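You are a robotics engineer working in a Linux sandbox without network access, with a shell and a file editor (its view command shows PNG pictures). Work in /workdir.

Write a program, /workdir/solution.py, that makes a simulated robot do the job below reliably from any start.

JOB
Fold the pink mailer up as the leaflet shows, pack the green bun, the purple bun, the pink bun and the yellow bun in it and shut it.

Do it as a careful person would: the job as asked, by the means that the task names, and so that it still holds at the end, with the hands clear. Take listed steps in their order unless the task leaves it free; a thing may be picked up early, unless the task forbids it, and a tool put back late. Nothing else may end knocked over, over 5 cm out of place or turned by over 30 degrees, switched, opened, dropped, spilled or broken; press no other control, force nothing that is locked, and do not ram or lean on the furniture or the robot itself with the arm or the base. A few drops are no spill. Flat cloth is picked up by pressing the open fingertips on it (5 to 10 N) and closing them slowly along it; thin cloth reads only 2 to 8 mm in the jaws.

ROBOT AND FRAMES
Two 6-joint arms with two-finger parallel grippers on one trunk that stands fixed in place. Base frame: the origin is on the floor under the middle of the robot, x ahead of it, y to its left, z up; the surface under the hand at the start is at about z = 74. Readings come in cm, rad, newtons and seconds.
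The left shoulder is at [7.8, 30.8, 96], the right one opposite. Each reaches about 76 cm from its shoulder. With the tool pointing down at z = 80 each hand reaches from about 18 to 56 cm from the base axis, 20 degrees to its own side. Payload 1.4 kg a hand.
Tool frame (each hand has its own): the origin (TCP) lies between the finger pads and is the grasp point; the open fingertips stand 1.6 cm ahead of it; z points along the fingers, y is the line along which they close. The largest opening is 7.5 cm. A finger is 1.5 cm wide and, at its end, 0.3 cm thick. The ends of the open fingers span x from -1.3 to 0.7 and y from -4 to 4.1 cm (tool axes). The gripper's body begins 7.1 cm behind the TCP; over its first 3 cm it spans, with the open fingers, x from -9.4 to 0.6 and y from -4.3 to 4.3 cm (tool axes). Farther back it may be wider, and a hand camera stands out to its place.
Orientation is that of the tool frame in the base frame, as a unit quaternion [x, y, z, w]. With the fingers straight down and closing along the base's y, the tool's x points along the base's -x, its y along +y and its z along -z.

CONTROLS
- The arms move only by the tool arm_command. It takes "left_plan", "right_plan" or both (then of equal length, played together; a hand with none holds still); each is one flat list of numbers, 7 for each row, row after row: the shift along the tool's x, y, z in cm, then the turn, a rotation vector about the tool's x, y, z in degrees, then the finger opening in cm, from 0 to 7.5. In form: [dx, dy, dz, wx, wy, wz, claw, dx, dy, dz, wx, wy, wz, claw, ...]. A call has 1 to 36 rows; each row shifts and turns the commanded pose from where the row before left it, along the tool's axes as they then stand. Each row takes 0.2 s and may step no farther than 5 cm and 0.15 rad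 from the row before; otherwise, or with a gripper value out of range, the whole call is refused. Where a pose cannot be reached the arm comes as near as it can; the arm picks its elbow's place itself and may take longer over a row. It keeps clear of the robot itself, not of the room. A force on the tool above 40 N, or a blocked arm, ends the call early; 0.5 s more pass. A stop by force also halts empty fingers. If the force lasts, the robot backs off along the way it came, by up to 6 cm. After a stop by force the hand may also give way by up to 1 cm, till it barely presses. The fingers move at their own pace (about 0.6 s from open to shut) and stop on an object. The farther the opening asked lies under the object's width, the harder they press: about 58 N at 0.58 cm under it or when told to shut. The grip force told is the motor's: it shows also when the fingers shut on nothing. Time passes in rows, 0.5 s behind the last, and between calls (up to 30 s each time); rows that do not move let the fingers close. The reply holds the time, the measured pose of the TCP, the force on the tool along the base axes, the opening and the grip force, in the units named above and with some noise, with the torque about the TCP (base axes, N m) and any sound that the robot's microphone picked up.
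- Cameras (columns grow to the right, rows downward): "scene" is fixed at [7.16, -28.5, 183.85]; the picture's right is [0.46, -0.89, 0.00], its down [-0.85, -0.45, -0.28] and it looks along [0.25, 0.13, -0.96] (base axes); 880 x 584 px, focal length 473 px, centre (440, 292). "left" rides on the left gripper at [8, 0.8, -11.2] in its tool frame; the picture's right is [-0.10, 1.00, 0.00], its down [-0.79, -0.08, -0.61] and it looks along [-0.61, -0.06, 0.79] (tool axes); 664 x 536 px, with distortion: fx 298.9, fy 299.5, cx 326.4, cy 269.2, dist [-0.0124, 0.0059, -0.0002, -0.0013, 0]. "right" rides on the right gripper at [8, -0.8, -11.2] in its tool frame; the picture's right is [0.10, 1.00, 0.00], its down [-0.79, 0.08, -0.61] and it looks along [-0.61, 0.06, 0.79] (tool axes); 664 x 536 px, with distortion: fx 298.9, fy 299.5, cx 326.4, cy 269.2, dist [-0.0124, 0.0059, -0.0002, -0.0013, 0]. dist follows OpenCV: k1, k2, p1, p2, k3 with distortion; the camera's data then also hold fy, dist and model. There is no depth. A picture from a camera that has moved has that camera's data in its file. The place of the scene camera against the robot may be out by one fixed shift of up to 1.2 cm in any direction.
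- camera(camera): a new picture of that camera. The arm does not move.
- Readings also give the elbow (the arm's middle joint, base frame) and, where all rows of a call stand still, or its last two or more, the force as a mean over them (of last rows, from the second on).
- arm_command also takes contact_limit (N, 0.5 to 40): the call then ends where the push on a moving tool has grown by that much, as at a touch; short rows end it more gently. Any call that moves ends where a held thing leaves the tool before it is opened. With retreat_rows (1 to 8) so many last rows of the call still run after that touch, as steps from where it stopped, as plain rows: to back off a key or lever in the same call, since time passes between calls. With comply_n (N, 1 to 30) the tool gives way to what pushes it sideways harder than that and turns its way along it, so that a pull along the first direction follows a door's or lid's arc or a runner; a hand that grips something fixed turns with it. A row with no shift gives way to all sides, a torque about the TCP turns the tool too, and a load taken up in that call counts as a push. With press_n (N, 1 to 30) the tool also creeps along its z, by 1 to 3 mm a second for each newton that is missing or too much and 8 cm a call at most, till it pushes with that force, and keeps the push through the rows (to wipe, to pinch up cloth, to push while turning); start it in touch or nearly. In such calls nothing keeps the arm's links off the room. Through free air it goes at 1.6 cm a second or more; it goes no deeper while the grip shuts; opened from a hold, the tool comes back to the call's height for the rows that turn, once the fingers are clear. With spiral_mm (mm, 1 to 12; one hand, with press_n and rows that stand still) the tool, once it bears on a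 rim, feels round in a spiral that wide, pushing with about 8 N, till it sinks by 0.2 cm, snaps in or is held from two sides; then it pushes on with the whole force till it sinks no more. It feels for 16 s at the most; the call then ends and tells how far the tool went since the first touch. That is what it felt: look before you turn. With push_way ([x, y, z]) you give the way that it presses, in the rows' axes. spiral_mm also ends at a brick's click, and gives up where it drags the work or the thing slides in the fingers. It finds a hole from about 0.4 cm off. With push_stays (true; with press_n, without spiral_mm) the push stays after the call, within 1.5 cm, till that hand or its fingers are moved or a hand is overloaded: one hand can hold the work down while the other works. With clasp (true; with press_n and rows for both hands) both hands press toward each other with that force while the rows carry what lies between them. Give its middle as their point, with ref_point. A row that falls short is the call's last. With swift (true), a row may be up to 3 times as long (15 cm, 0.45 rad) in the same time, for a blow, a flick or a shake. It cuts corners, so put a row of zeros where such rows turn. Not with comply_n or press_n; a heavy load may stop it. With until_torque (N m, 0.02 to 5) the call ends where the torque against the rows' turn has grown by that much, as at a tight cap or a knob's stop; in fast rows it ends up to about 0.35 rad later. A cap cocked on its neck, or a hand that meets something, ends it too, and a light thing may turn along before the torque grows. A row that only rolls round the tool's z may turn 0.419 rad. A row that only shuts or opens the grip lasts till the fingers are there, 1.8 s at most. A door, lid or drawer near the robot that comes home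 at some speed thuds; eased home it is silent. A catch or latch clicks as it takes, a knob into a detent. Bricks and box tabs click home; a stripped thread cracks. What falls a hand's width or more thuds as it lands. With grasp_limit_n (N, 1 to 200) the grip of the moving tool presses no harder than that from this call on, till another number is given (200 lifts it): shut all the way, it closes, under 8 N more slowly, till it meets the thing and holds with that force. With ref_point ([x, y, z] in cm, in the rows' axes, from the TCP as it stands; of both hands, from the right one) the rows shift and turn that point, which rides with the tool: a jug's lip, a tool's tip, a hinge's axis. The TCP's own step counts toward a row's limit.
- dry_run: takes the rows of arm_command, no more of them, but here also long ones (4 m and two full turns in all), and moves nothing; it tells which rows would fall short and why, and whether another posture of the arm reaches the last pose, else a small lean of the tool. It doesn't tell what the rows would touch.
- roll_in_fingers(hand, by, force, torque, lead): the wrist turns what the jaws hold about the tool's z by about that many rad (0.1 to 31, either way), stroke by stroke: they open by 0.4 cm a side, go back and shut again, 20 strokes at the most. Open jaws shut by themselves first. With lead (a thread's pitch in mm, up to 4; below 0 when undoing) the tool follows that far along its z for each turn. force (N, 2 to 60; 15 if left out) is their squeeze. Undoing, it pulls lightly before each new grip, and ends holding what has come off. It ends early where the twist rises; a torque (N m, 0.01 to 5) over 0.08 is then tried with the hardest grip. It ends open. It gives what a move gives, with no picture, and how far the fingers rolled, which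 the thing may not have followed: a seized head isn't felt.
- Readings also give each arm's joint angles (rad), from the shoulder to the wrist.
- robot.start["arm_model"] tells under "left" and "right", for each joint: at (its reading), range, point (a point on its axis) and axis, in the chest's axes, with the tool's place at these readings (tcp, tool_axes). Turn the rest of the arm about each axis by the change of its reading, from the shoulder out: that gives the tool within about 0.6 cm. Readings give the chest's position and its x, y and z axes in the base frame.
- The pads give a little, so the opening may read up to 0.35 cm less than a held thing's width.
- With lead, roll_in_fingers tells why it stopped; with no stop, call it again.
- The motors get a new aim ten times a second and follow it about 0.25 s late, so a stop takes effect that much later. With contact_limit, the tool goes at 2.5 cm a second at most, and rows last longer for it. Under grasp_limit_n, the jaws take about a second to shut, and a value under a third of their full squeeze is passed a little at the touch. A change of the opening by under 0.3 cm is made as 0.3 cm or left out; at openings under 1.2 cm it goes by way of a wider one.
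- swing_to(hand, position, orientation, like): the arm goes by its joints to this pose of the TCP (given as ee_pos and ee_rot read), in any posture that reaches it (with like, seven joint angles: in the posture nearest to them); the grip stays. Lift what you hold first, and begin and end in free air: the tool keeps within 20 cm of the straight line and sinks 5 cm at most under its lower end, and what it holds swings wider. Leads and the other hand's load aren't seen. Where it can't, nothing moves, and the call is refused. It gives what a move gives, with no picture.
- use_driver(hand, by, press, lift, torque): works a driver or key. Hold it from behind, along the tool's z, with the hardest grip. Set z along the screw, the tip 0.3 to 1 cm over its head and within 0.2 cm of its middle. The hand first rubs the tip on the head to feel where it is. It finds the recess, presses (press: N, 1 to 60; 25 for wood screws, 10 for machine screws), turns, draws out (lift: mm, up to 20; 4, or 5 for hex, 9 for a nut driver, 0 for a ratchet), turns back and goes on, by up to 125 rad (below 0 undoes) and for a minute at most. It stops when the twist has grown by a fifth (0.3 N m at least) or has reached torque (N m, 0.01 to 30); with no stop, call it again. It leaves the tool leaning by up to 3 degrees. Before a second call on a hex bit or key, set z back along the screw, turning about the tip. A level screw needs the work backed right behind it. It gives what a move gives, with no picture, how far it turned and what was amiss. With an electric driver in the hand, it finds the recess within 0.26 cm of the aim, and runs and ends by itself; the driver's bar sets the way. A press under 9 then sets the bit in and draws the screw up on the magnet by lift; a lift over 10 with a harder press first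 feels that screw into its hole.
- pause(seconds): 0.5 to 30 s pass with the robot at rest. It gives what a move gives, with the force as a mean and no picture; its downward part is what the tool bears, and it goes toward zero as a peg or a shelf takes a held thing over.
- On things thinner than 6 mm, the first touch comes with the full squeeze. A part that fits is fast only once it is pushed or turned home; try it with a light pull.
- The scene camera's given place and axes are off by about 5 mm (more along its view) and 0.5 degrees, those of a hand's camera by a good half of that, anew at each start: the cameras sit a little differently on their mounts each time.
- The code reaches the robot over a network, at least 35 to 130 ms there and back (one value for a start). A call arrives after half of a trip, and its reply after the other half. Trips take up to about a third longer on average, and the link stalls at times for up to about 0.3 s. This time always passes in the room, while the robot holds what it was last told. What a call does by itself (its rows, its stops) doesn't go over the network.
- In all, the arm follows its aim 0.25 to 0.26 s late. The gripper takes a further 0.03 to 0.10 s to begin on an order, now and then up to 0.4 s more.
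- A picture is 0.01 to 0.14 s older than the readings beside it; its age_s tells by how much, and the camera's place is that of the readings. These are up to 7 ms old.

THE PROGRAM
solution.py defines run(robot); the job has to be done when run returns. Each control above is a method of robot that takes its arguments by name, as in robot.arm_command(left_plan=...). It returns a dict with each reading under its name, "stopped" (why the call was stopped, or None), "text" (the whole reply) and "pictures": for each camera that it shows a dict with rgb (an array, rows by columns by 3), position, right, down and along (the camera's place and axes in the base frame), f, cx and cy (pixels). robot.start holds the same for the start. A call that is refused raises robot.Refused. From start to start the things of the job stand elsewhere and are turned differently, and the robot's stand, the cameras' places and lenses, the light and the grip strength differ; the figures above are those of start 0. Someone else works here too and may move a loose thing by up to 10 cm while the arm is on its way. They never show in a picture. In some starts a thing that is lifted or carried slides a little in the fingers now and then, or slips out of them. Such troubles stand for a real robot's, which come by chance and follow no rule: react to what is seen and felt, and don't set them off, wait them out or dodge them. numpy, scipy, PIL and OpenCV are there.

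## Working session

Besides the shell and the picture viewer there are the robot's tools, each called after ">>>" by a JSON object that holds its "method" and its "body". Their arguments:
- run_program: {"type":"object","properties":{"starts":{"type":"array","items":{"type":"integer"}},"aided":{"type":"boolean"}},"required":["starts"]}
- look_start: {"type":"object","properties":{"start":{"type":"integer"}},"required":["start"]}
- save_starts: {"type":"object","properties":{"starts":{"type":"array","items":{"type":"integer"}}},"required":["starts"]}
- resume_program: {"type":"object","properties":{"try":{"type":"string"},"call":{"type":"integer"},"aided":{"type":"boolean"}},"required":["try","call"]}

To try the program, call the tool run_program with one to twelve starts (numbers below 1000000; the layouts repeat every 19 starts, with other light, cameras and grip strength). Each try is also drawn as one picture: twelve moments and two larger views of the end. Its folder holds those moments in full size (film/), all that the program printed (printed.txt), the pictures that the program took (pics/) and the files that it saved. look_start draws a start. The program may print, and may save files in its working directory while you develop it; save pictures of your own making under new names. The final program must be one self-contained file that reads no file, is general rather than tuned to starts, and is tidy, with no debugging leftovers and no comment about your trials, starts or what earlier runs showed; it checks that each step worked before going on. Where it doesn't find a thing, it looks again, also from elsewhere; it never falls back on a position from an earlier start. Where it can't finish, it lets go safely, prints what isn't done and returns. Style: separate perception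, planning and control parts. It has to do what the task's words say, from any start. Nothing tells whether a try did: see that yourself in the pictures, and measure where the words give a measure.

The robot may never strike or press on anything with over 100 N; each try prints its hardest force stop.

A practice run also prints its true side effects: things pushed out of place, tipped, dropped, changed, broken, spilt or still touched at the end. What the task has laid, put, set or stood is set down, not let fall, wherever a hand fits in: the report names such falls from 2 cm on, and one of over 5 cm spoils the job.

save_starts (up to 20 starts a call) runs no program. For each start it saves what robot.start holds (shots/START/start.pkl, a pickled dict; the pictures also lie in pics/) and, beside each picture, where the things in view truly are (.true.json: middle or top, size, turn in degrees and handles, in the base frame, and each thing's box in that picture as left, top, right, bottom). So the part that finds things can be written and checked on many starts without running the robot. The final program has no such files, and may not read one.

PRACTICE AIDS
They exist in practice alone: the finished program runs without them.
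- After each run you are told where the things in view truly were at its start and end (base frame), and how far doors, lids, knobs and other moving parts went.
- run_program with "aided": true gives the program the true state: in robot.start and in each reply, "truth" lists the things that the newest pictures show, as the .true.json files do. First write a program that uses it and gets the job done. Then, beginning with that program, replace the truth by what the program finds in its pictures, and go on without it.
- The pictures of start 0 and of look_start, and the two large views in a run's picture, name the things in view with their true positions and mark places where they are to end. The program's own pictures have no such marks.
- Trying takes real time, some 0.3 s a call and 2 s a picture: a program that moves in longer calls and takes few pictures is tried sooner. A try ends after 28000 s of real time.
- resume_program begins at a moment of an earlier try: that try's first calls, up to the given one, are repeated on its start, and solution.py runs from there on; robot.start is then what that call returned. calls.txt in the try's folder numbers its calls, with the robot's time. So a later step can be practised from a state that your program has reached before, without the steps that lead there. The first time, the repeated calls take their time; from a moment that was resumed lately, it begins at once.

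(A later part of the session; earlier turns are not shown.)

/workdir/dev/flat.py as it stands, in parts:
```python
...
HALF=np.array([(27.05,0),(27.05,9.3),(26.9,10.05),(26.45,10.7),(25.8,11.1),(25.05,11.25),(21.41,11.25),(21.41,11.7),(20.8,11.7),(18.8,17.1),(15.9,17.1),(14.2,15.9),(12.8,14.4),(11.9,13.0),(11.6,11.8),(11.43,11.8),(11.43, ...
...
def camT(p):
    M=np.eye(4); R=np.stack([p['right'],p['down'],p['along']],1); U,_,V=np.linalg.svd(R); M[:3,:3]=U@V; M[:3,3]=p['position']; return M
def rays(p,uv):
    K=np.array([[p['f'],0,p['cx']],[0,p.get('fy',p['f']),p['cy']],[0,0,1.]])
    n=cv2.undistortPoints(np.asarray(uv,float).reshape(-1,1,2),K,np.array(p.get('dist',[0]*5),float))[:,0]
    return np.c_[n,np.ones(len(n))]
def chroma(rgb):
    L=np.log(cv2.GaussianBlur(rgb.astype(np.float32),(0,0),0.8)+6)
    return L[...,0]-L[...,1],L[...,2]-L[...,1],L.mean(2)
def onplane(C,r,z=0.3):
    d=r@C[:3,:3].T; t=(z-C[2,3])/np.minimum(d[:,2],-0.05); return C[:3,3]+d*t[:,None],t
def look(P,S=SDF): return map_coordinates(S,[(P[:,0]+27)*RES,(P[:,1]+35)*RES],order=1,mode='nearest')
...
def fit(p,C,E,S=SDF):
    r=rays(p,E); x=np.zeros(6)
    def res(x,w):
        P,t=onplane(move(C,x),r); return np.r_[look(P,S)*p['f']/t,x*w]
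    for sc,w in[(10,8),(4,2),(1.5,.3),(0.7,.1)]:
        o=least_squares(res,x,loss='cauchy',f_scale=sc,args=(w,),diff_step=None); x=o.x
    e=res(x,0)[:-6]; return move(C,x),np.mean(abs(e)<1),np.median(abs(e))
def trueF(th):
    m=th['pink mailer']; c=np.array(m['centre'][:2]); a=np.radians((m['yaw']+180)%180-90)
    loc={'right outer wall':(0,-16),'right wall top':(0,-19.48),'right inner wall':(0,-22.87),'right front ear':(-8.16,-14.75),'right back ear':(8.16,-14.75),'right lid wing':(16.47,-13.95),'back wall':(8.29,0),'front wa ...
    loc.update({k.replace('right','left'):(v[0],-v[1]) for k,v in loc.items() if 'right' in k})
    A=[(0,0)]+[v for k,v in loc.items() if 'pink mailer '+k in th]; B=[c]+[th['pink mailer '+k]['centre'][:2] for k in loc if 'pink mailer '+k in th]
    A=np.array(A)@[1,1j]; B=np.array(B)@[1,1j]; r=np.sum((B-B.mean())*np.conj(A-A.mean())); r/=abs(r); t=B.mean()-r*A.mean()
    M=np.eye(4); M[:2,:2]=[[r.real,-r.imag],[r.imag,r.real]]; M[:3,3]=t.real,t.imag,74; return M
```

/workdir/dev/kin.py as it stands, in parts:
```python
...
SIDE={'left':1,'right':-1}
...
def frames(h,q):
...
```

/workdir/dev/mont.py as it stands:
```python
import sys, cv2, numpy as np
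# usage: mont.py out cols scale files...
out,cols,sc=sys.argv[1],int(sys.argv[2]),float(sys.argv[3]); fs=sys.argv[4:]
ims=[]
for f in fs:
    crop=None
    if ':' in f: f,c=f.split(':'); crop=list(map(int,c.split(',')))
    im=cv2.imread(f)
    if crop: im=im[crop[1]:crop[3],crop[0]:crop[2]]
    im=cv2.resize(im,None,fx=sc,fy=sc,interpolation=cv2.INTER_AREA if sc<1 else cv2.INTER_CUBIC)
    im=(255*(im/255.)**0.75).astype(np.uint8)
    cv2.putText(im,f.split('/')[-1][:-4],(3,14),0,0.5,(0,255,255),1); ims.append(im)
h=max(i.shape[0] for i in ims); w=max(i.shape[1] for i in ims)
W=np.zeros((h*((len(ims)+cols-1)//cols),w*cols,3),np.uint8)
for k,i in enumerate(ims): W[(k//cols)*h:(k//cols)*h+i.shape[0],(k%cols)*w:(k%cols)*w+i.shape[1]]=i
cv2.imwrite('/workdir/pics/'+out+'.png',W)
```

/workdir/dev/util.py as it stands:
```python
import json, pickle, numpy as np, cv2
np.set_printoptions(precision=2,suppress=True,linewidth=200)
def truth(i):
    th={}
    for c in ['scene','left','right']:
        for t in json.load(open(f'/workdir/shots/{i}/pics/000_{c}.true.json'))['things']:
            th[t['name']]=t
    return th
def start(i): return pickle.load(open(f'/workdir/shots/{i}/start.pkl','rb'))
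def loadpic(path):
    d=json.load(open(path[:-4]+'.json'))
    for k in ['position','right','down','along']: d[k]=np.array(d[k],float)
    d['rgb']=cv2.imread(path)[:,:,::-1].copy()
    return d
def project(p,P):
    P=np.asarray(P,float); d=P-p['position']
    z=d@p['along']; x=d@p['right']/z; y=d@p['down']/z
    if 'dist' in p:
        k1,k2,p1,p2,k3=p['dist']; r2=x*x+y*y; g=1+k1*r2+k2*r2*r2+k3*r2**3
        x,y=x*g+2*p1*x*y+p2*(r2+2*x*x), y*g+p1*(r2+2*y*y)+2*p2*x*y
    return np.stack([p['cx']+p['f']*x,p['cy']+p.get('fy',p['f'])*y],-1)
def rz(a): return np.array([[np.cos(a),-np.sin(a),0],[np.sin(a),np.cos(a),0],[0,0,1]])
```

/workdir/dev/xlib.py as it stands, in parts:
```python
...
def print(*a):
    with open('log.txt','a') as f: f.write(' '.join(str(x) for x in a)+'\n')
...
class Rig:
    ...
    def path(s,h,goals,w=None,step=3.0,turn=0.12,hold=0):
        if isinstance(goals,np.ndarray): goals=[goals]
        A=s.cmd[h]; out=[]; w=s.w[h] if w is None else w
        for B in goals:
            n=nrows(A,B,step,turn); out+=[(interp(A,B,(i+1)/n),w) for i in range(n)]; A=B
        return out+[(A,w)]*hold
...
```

View /workdir/pics/m.png

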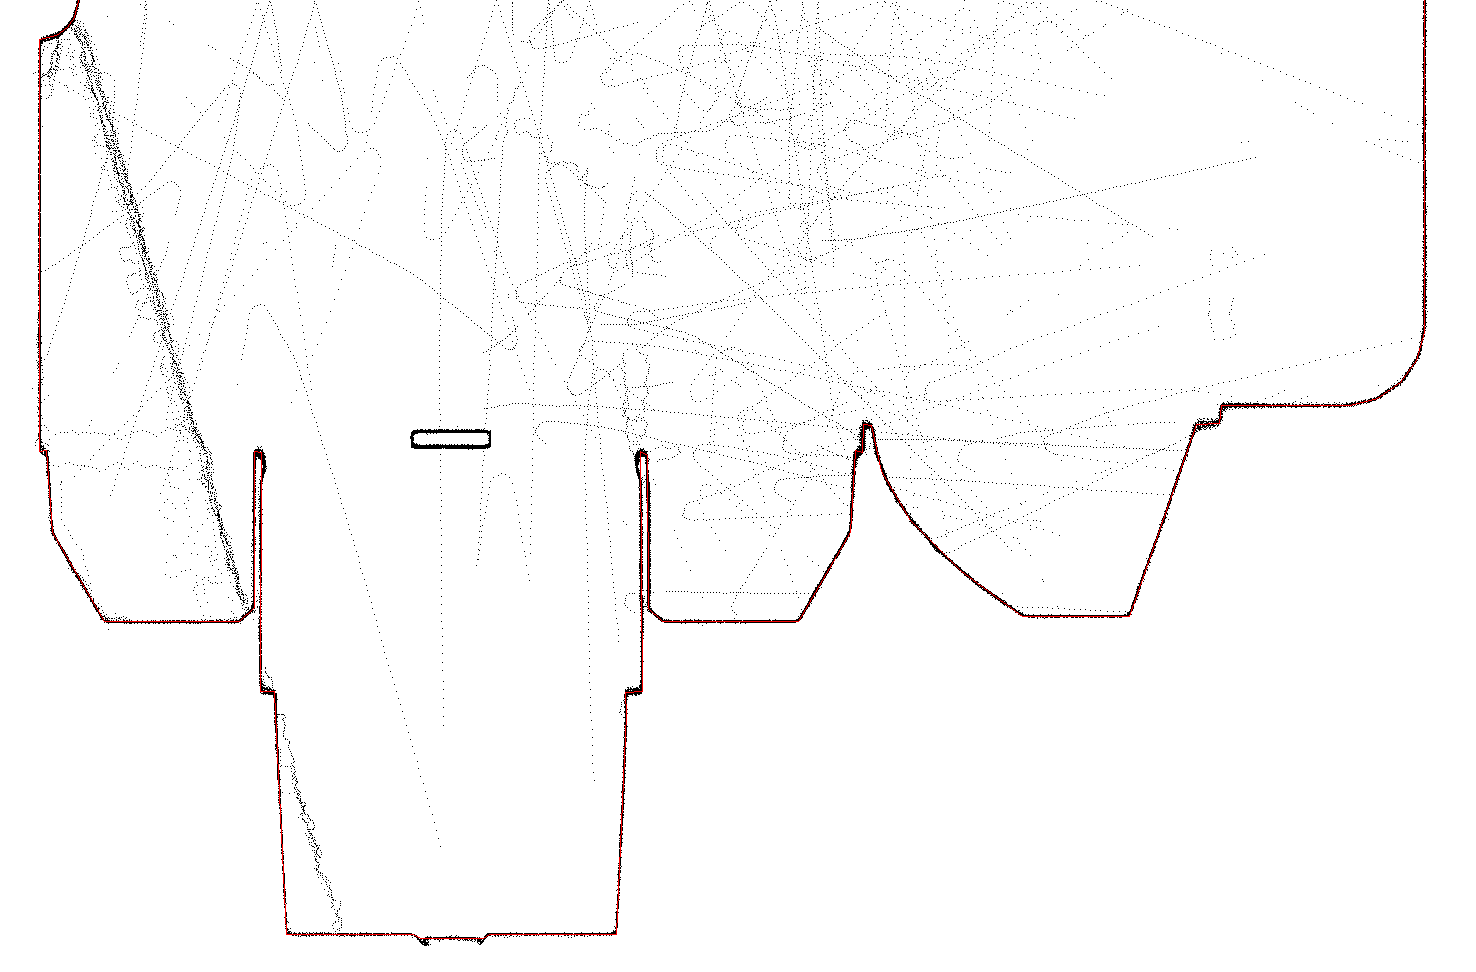

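```bash
cd /workdir; python3 - <<'E'
import re
s=open('dev/flat.py').read()
new="HALF=np.array([(27.05,0),(27.05,9.23),(26.86,10.0),(26.42,10.63),(25.76,11.06),(25.01,11.25),(21.41,11.25),(21.41,11.75),(20.74,11.76),(18.85,17.1),(15.9,17.1),(14.19,15.87),(12.77,14.44),(11.97,13.07),(11.69,11.8),(11.44,11.8),(11.44,12.55),(11.23,12.55),(11.08,14.77),(9.64,17.25),(5.88,17.25),(5.48,16.87),(5.47,12.55),(5.28,12.55),(5.3,19.19),(4.88,19.19),(4.88,19.82),(4.58,25.94),(1.06,25.94),(0.85,26.2),(-0.85,26.2),(-1.06,25.94),(-4.58,25.94),(-4.88,19.82),(-4.88,19.19),(-5.3,19.19),(-5.28,12.55),(-5.47,12.55),(-5.48,16.87),(-5.88,17.25),(-9.64,17.25),(-11.08,14.77),(-11.23,12.55),(-11.42,12.55),(-11.42,1.09),(-10.95,.99),(-10.65,.76),(-10.43,.45),(-10.33,0)])"
s=re.sub(r"HALF=np.array\(.*\)\n",new+"\n",s,1); open('dev/flat.py','w').write(s)
E
cat > dev/cal3.py <<'E'
import sys; sys.path.insert(0,'/workdir/dev')
from util import *; from kin import *; from flat import *
def X(x):
    M=np.eye(4); M[:3,:3]=Ro.from_rotvec(np.radians(x[3:])).as_matrix(); M[:3,3]=x[:3]; return M
def grav(h,q):
    fr=frames(h,q); ms=[(1,[0,0,13],1.3),(2,[-6,0,12],0.9),(3,[0,0,4],0.45),(4,[0,0,2],0.4),(5,[0,0,8],0.7)]
    ax=[-SIDE[h]*fr[0][:3,2],fr[1][:3,1],fr[2][:3,1],fr[3][:3,1],-SIDE[h]*fr[4][:3,0],-SIDE[h]*fr[5][:3,2]]
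    return np.array([sum(np.cross((fr[k]@[*c,1])[:3]-fr[j][:3,3],[0,0,-9.81*m])@ax[j] for k,c,m in ms if k>=j)/100 for j in range(6)])
def model(o,x,use):
    h=o['h']; q=o['q6']; dq=x[:6].copy()
    if 'g' in use: dq+=x[12:18]*o['g']
    if 'b' in use: dq+=x[18:24]*o['b']
    if 's' in use: dq+=x[30:36]*(q-o['qm'])
    if 'k' in use: dq+=x[36:42]*np.tanh(o['g']/0.1)
    M=fk(h,q+np.radians(dq))
    if 'B' in use: B=np.eye(4); B[:3,3]=6,30*SIDE[h],96; M=B@X(x[24:30])@np.linalg.inv(B)@M
    return M@X(x[6:12])
def resid(x,D,use):
    r=[]
    for o in D:
        M=model(o,x,use); r.append(np.r_[M[:3,3]-o['Mt'][:3,3],0.3*Ro.from_matrix(M[:3,:3].T@o['Mt'][:3,:3]).as_rotvec(degrees=True)])
    return np.r_[np.ravel(r),0.01*x]
if __name__=='__main__':
  for r in['011_start10','011_start13']:
    A=pickle.load(open(f'/workdir/dev/fit_{r}.pkl','rb'))
    for h in SIDE:
        D=[o for o in A if o['h']==h]; prev=None
        for o in D:
            o['q6']=ik(h,o['M']); o['g']=grav(h,o['q6']); o['b']=np.sign(o['q6']-prev) if prev is not None else np.zeros(6); prev=o['q6']
        for o in D: o['qm']=np.mean([p['q6'] for p in D],0)
        G=[o for o in D if o['q']>0.5]; x=least_squares(resid,np.zeros(42),args=(G,''),loss='soft_l1',f_scale=.2).x
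        for o in D:
            mount=np.linalg.inv(o['M'])@o['C0']; Fi=np.linalg.inv(o['F'])
            C,o['q'],e=fit(o['pic'],Fi@model(o,x,'')@mount,o['E']); o['Mt']=o['F']@C@np.linalg.inv(mount)
        G=[o for o in D if o['q']>0.6]; print(r,h,len(G))
        for use in ['','g','b','s','B','k','gb','gbk','gbsB']:
            x=least_squares(resid,np.zeros(42),args=(G,use),loss='soft_l1',f_scale=.1).x; e=resid(x,G,use)[:-42].reshape(-1,6)
            print('  %-5s'%use,'pos',np.sqrt((e[:,:3]**2).mean(0)),'rot',np.sqrt((e[:,3:]**2).mean(0))/.3)
            if use in('gb',): print(x.reshape(7,6)[:4])
    pickle.dump(A,open(f'/workdir/dev/fit2_{r}.pkl','wb'))
E
python3 dev/cal3.py
```

```text
011_start10 left 21
        pos [0.23 0.3  0.16] rot [0.39 0.47 0.19]
  g     pos [0.17 0.29 0.06] rot [0.33 0.66 0.21]
  b     pos [0.22 0.3  0.16] rot [0.36 0.52 0.16]
  s     pos [0.22 0.17 0.06] rot [0.32 0.58 0.26]
  B     pos [0.05 0.06 0.03] rot [0.13 0.1  0.11]
  k     pos [0.2  0.28 0.17] rot [0.35 0.57 0.19]
  gb    pos [0.17 0.28 0.06] rot [0.32 0.67 0.19]
[[ 1.96 -4.69  5.33 -5.67  1.56 -1.28]
 [ 0.38  0.25 -0.3  -0.39 -0.04  1.26]
 [ 0.    0.22 -0.31 -0.01  2.   -0.  ]
 [ 0.01 -0.02  0.02 -0.03 -0.01 -0.12]]
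  gbk   pos [0.17 0.29 0.06] rot [0.28 0.67 0.19]
  gbsB  pos [0.04 0.06 0.02] rot [0.06 0.06 0.08]
011_start10 right 22
        pos [0.2  0.2  0.14] rot [0.26 0.13 0.11]
  g     pos [0.11 0.17 0.05] rot [0.29 0.2  0.11]
  b     pos [0.17 0.13 0.1 ] rot [0.24 0.11 0.15]
  s     pos [0.1  0.09 0.05] rot [0.24 0.16 0.21]
  B     pos [0.06 0.07 0.04] rot [0.17 0.16 0.11]
  k     pos [0.14 0.17 0.14] rot [0.22 0.18 0.11]
  gb    pos [0.1  0.11 0.05] rot [0.24 0.16 0.15]
[[ 0.19  3.6  -4.39  3.53  1.7  -1.41]
 [-0.37 -0.13  0.03 -0.16  0.49 -1.4 ]
 [ 0.   -0.14  0.24  0.5  -0.2  -0.  ]
 [-0.19 -0.03  0.04  0.08 -0.02 -0.05]]
  gbk   pos [0.09 0.11 0.05] rot [0.25 0.17 0.15]
  gbsB  pos [0.05 0.04 0.03] rot [0.1  0.06 0.08]
011_start13 left 16
        pos [0.22 0.26 0.19] rot [0.28 0.33 0.11]
  g     pos [0.15 0.21 0.09] rot [0.37 0.35 0.16]
  b     pos [0.14 0.24 0.14] rot [0.31 0.37 0.11]
  s     pos [0.14 0.16 0.1 ] rot [0.4  0.45 0.27]
  B     pos [0.05 0.05 0.04] rot [0.12 0.12 0.11]
  k     pos [0.17 0.25 0.2 ] rot [0.34 0.32 0.14]
  gb    pos [0.11 0.21 0.08] rot [0.38 0.38 0.14]
[[-1.29  2.32 -4.27  3.72 -0.04 -1.03]
 [ 0.17  0.28  0.15 -0.16  0.33  1.01]
 [ 0.   -0.1   0.4   0.35 -0.95 -0.  ]
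 [-0.14 -0.09 -0.11 -0.06  0.02 -0.12]]
  gbk   pos [0.1  0.21 0.08] rot [0.36 0.38 0.14]
  gbsB  pos [0.03 0.03 0.02] rot [0.06 0.05 0.08]
011_start13 right 15
        pos [0.24 0.27 0.1 ] rot [0.21 0.26 0.11]
  g     pos [0.11 0.22 0.09] rot [0.21 0.33 0.18]
  b     pos [0.18 0.21 0.1 ] rot [0.15 0.27 0.2 ]
  s     pos [0.13 0.14 0.09] rot [0.2  0.31 0.32]
  B     pos [0.04 0.07 0.04] rot [0.13 0.14 0.12]
  k     pos [0.13 0.21 0.11] rot [0.18 0.36 0.19]
  gb    pos [0.1  0.19 0.08] rot [0.22 0.32 0.23]
[[-0.9   2.04 -2.63  2.47  0.58 -0.28]
 [ 0.23  0.08 -0.34 -0.33  0.14 -0.28]
 [-0.   -0.08  0.21  0.99 -0.67  0.  ]
 [-0.15 -0.03 -0.01 -0.04 -0.17 -0.02]]
  gbk   pos [0.09 0.19 0.08] rot [0.22 0.33 0.24]
  gbsB  pos [0.03 0.04 0.02] rot [0.05 0.07 0.06]<stdin>:4: DeprecationWarning: 'count' is passed as positional argument
```

```bash
cd /workdir; cat > dev/cal4.py <<'E'
import sys; sys.path.insert(0,'/workdir/dev')
from cal3 import *
for r in['011_start10','011_start13']:
    A=pickle.load(open(f'/workdir/dev/fit2_{r}.pkl','rb'))
    for h in SIDE:
        G=[o for o in A if o['h']==h and o['q']>0.6]; print(r,h,len(G))
        for use in ['B','gB','gbB']:
            x=least_squares(resid,np.zeros(42),args=(G,use),loss='soft_l1',f_scale=.1).x; e=resid(x,G,use)[:-42].reshape(-1,6)
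            print('  %-5s'%use,'pos',np.sqrt((e[:,:3]**2).mean(0)),'rot',np.sqrt((e[:,3:]**2).mean(0))/.3)
        x=x.reshape(7,6); print('   dq',x[0],'mount',x[1],'\n   g',x[2],'b',x[3],'base',x[4])
E
python3 dev/cal4.py
```

```text
011_start10 left 21
  B     pos [0.05 0.06 0.03] rot [0.13 0.1  0.11]
  gB    pos [0.05 0.06 0.03] rot [0.07 0.07 0.1 ]
  gbB   pos [0.05 0.06 0.03] rot [0.06 0.06 0.09]
   dq [ 0.02  0.71 -0.56 -4.59  1.08 -2.09] mount [ 0.41  0.34 -0.32 -0.01  0.23  2.06] 
   g [ 0.    0.02  0.05  0.21  0.73 -0.  ] b [-0.02 -0.04 -0.   -0.03 -0.05 -0.03] base [-2.   -0.56  0.16 -0.05 -0.75 -0.02]
011_start10 right 22
  B     pos [0.06 0.07 0.04] rot [0.17 0.16 0.11]
  gB    pos [0.06 0.07 0.04] rot [0.11 0.07 0.12]
  gbB   pos [0.05 0.05 0.03] rot [0.1  0.06 0.08]
   dq [ 0.33 -0.11 -0.76  3.09  1.71 -1.2 ] mount [-0.31 -0.1   0.19 -0.05  0.37 -1.19] 
   g [-0.    0.03  0.05  0.54  0.69 -0.  ] b [-0.1  -0.04  0.01  0.02 -0.06 -0.05] base [ 1.06  0.19 -0.19  0.04 -0.    0.33]
011_start13 left 16
  B     pos [0.05 0.05 0.04] rot [0.12 0.12 0.11]
  gB    pos [0.04 0.03 0.03] rot [0.06 0.1  0.1 ]
  gbB   pos [0.03 0.03 0.03] rot [0.07 0.07 0.09]
   dq [-0.07  0.55 -0.09  2.82 -0.04 -0.49] mount [ 0.29  0.17 -0.15  0.1   0.06  0.48] 
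   g [-0.    0.03  0.1   0.35  0.5  -0.  ] b [-0.08 -0.05 -0.03 -0.02 -0.07 -0.05] base [ 1.4  -0.   -0.1  -0.16 -0.85  0.07]
011_start13 right 15
  B     pos [0.04 0.07 0.04] rot [0.13 0.14 0.12]
  gB    pos [0.04 0.06 0.03] rot [0.06 0.08 0.11]
  gbB   pos [0.03 0.05 0.03] rot [0.04 0.07 0.06]
   dq [ 0.01  0.09 -0.21  2.03  0.08  0.2 ] mount [ 0.32  0.11 -0.5  -0.28  0.    0.19] 
   g [-0.    0.03  0.07  0.61  0.37 -0.  ] b [-0.09 -0.02 -0.01 -0.01 -0.09 -0.04] base [ 0.96 -0.11 -0.18 -0.32 -0.52  0.01]
```

```bash
cd /workdir; python3 - <<'E'
import sys; sys.path.insert(0,'/workdir/dev')
from util import *; from kin import *; from flat import *
for i in range(19):
    s=start(i); h='left'; m=s['arm_model'][h]; M=fk(h,np.array(m['at'])[[0,1,3,4,5,6]]); p=s['pictures'][h]
    C=np.linalg.inv(M)@camT(p); print(i,C[:3,3],C[:3,2],C[:3,0],p['rgb'].shape[:2],p['f'],p['dist'][:2],s['pictures']['scene']['rgb'].shape[:2],'dist' in s['pictures']['scene'], m['point'][0])
E
```

```text
0 [  8.07   0.8  -11.18] [-0.61 -0.06  0.79] [-0.1  1.  -0. ] (536, 664) 298.9 [-0.01  0.01] (584, 880) False [6.0, 30.0, -4.09]
1 [  8.     0.82 -11.16] [-0.61 -0.06  0.79] [-0.1  1.   0. ] (536, 664) 298.9 [-0.01  0.01] (584, 880) False [6.0, 30.0, -4.09]
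2 [  8.04   0.83 -11.14] [-0.61 -0.06  0.79] [-0.1  1.  -0. ] (536, 664) 298.9 [-0.01  0.01] (584, 880) False [6.0, 30.0, -4.09]
3 [  7.94   0.8  -11.17] [-0.61 -0.06  0.79] [-0.1  1.   0. ] (536, 664) 298.9 [-0.01  0.01] (584, 880) False [6.0, 30.0, -4.09]
4 [  7.96   0.79 -11.16] [-0.61 -0.06  0.79] [-0.1  1.   0. ] (536, 664) 298.9 [-0.01  0.01] (584, 880) False [6.0, 30.0, -4.09]
5 [  8.03   0.79 -11.16] [-0.61 -0.06  0.79] [-0.1  1.  -0. ] (536, 664) 298.9 [-0.01  0.01] (584, 880) False [6.0, 30.0, -4.09]
6 [  7.99   0.82 -11.17] [-0.61 -0.06  0.79] [-0.1  1.   0. ] (536, 664) 298.9 [-0.01  0.01] (584, 880) False [6.0, 30.0, -4.09]
7 [  8.     0.75 -11.16] [-0.61 -0.06  0.79] [-0.1  1.   0. ] (536, 664) 298.9 [-0.01  0.01] (584, 880) False [6.0, 30.0, -4.09]
8 [  7.98   0.83 -11.17] [-0.61 -0.06  0.79] [-0.1  1.   0. ] (536, 664) 298.9 [-0.01  0.01] (584, 880) False [6.0, 30.0, -4.09]
9 [  8.     0.73 -11.17] [-0.61 -0.06  0.79] [-0.1  1.   0. ] (536, 664) 298.9 [-0.01  0.01] (584, 880) False [6.0, 30.0, -4.09]
10 [  7.99   0.74 -11.17] [-0.61 -0.06  0.79] [-0.1  1.   0. ] (536, 664) 298.9 [-0.01  0.01] (584, 880) False [6.0, 30.0, -4.09]
11 [  8.01   0.73 -11.16] [-0.61 -0.06  0.79] [-0.1  1.   0. ] (536, 664) 298.9 [-0.01  0.01] (584, 880) False [6.0, 30.0, -4.09]
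12 [  7.97   0.81 -11.17] [-0.61 -0.06  0.79] [-0.1  1.  -0. ] (536, 664) 298.9 [-0.01  0.01] (584, 880) False [6.0, 30.0, -4.09]
13 [  8.04   0.76 -11.16] [-0.61 -0.06  0.79] [-0.1  1.  -0. ] (536, 664) 298.9 [-0.01  0.01] (584, 880) False [6.0, 30.0, -4.09]
14 [  7.98   0.77 -11.16] [-0.61 -0.06  0.79] [-0.1  1.  -0. ] (536, 664) 298.9 [-0.01  0.01] (584, 880) False [6.0, 30.0, -4.09]
15 [  8.05   0.79 -11.17] [-0.61 -0.06  0.79] [-0.1  1.  -0. ] (536, 664) 298.9 [-0.01  0.01] (584, 880) False [6.0, 30.0, -4.09]
16 [  8.03   0.84 -11.18] [-0.61 -0.06  0.79] [-0.1  1.  -0. ] (536, 664) 298.9 [-0.01  0.01] (584, 880) False [6.0, 30.0, -4.09]
17 [  7.98   0.83 -11.16] [-0.61 -0.06  0.79] [-0.1  1.  -0. ] (536, 664) 298.9 [-0.01  0.01] (584, 880) False [6.0, 30.0, -4.09]
18 [  7.97   0.83 -11.17] [-0.61 -0.06  0.79] [-0.1  1.   0. ] (536, 664) 298.9 [-0.01  0.01] (584, 880) False [6.0, 30.0, -4.09]
```

```bash
cd /workdir; python3 - <<'E'
import sys; sys.path.insert(0,'/workdir/dev')
from util import *; from kin import *; from flat import *
rows=[]
for i in range(19):
    s=start(i); F=trueF(truth(i)); line=[]
    for c,p in s['pictures'].items():
        a,b,l=chroma(p['rgb']); h,w=a.shape
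        v,u=np.mgrid[4:h:4,4:w:4].reshape(2,-1); P,t=onplane(np.linalg.inv(F)@camT(p),rays(p,np.c_[u,v])); d=look(P)
        a,b,l=a[v,u],b[v,u],l[v,u]; k=(d<-3)&(a>0.17)&(b>-0.2); tb=(d>4)&(d<9)&(P[:,0]>0)&(P[:,0]<24)&(a>0.15)&(b<-0.2)
        if k.sum()>100: rows.append([np.median(a[k]),np.median(b[k]),np.exp(np.median(l[k])),*np.percentile(a[k]-np.median(a[k]),[3,97]),*np.percentile(b[k]-np.median(b[k]),[3,97]),np.median(a[tb]),np.median(b[tb]),np.exp(np.median(l[tb]))])
rows=np.array(rows); print(len(rows)); print(np.nanpercentile(rows,[0,10,50,90,100],axis=0))
def tri(obs):
    A=np.zeros((3,3)); B=np.zeros(3)
    for i,uv in obs:
        p=start(i)['pictures']['scene']; d=camT(p)[:3,:3]@rays(p,[uv])[0]; d/=np.linalg.norm(d); N=np.eye(3)-np.outer(d,d); A+=N; B+=N@p['position']
    return np.linalg.solve(A,B)
print('plate FL top',tri([(8,(432,487)),(12,(420,461)),(4,(521,536)),(0,(168,238))]),'bottom',tri([(8,(433,499)),(12,(421,473)),(4,(518,574))]))
print('plate FR top',tri([(1,(296,487)),(2,(603,456)),(4,(594,67)),(7,(668,216))]))
def plane(i,uv,z=74):
    p=start(i)['pictures']['scene']; return onplane(camT(p),rays(p,uv),z)[0][:,:2]
for i,uv in [(14,[(213,330),(408,146)]),(4,[(138,389),(314,192)]),(5,[(107,489),(307,254)]),(2,[(331,175),(548,212)]),(13,[(487,181),(652,376)]),(7,[(210,424),(358,253)])]:
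    P=plane(i,uv); F=trueF(truth(i)); print(i,'leaflet foot',P.ravel(),'box frame',((np.c_[P,[74,74],[1,1]]@np.linalg.inv(F).T)[:,:2]).ravel())
for i,uv in [(14,[(540,468),(780,182)]),(1,[(385,130),(363,570)]),(5,[(665,115),(625,570)]),(8,[(416,538),(570,235)]),(10,[(527,500),(600,290)])]:
    print(i,'table edge',plane(i,uv).ravel())
E
```

```text
57
[[  0.21  -0.14 112.22  -0.17   0.01  -0.11   0.01   0.15  -0.48  57.59]
 [  0.26  -0.05 128.7   -0.05   0.02  -0.05   0.01   0.2   -0.38  65.87]
 [  0.32  -0.01 148.42  -0.02   0.03  -0.02   0.01   0.25  -0.34  82.47]
 [  0.35   0.04 191.57  -0.02   0.04  -0.01   0.02   0.29  -0.29 111.29]
 [  0.45   0.07 208.73  -0.01   0.04  -0.01   0.02   0.4   -0.26 126.42]]
plate FL top [15.6  43.94 86.23] bottom [16.38 41.36 77.37]
plate FR top [ 16.48 -43.07  85.74]
14 leaflet foot [ 71.61   7.34  73.86 -34.73] box frame [ 27.17  25.76  39.91 -14.4 ]
4 leaflet foot [ 62.39  26.67  56.21 -15.92] box frame [ 31.65  28.64  35.61 -14.21]
5 leaflet foot [ 72.18  22.32  68.5  -19.8 ] box frame [ 40.57  25.33  26.6  -14.56]
2 leaflet foot [ 64.48  15.63  65.03 -28.24] box frame [26.57 34.67 36.37 -8.09]
13 leaflet foot [ 60.67  22.82  64.09 -18.33] box frame [ 33.92  12.64  25.91 -27.88]
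7 leaflet foot [ 71.26  17.75  68.12 -24.9 ] box frame [20.59 37.51 33.55 -3.25]
14 table edge [ 25.39  -8.2   26.31 -68.53]
1 table edge [ 24.18  23.56  23.38 -47.45]
5 table edge [ 22.89 -76.65  22.82  18.61]
8 table edge [ 15.5   50.49  23.91 -74.36]
10 table edge [ 26.15  28.22  25.35 -13.94]
```

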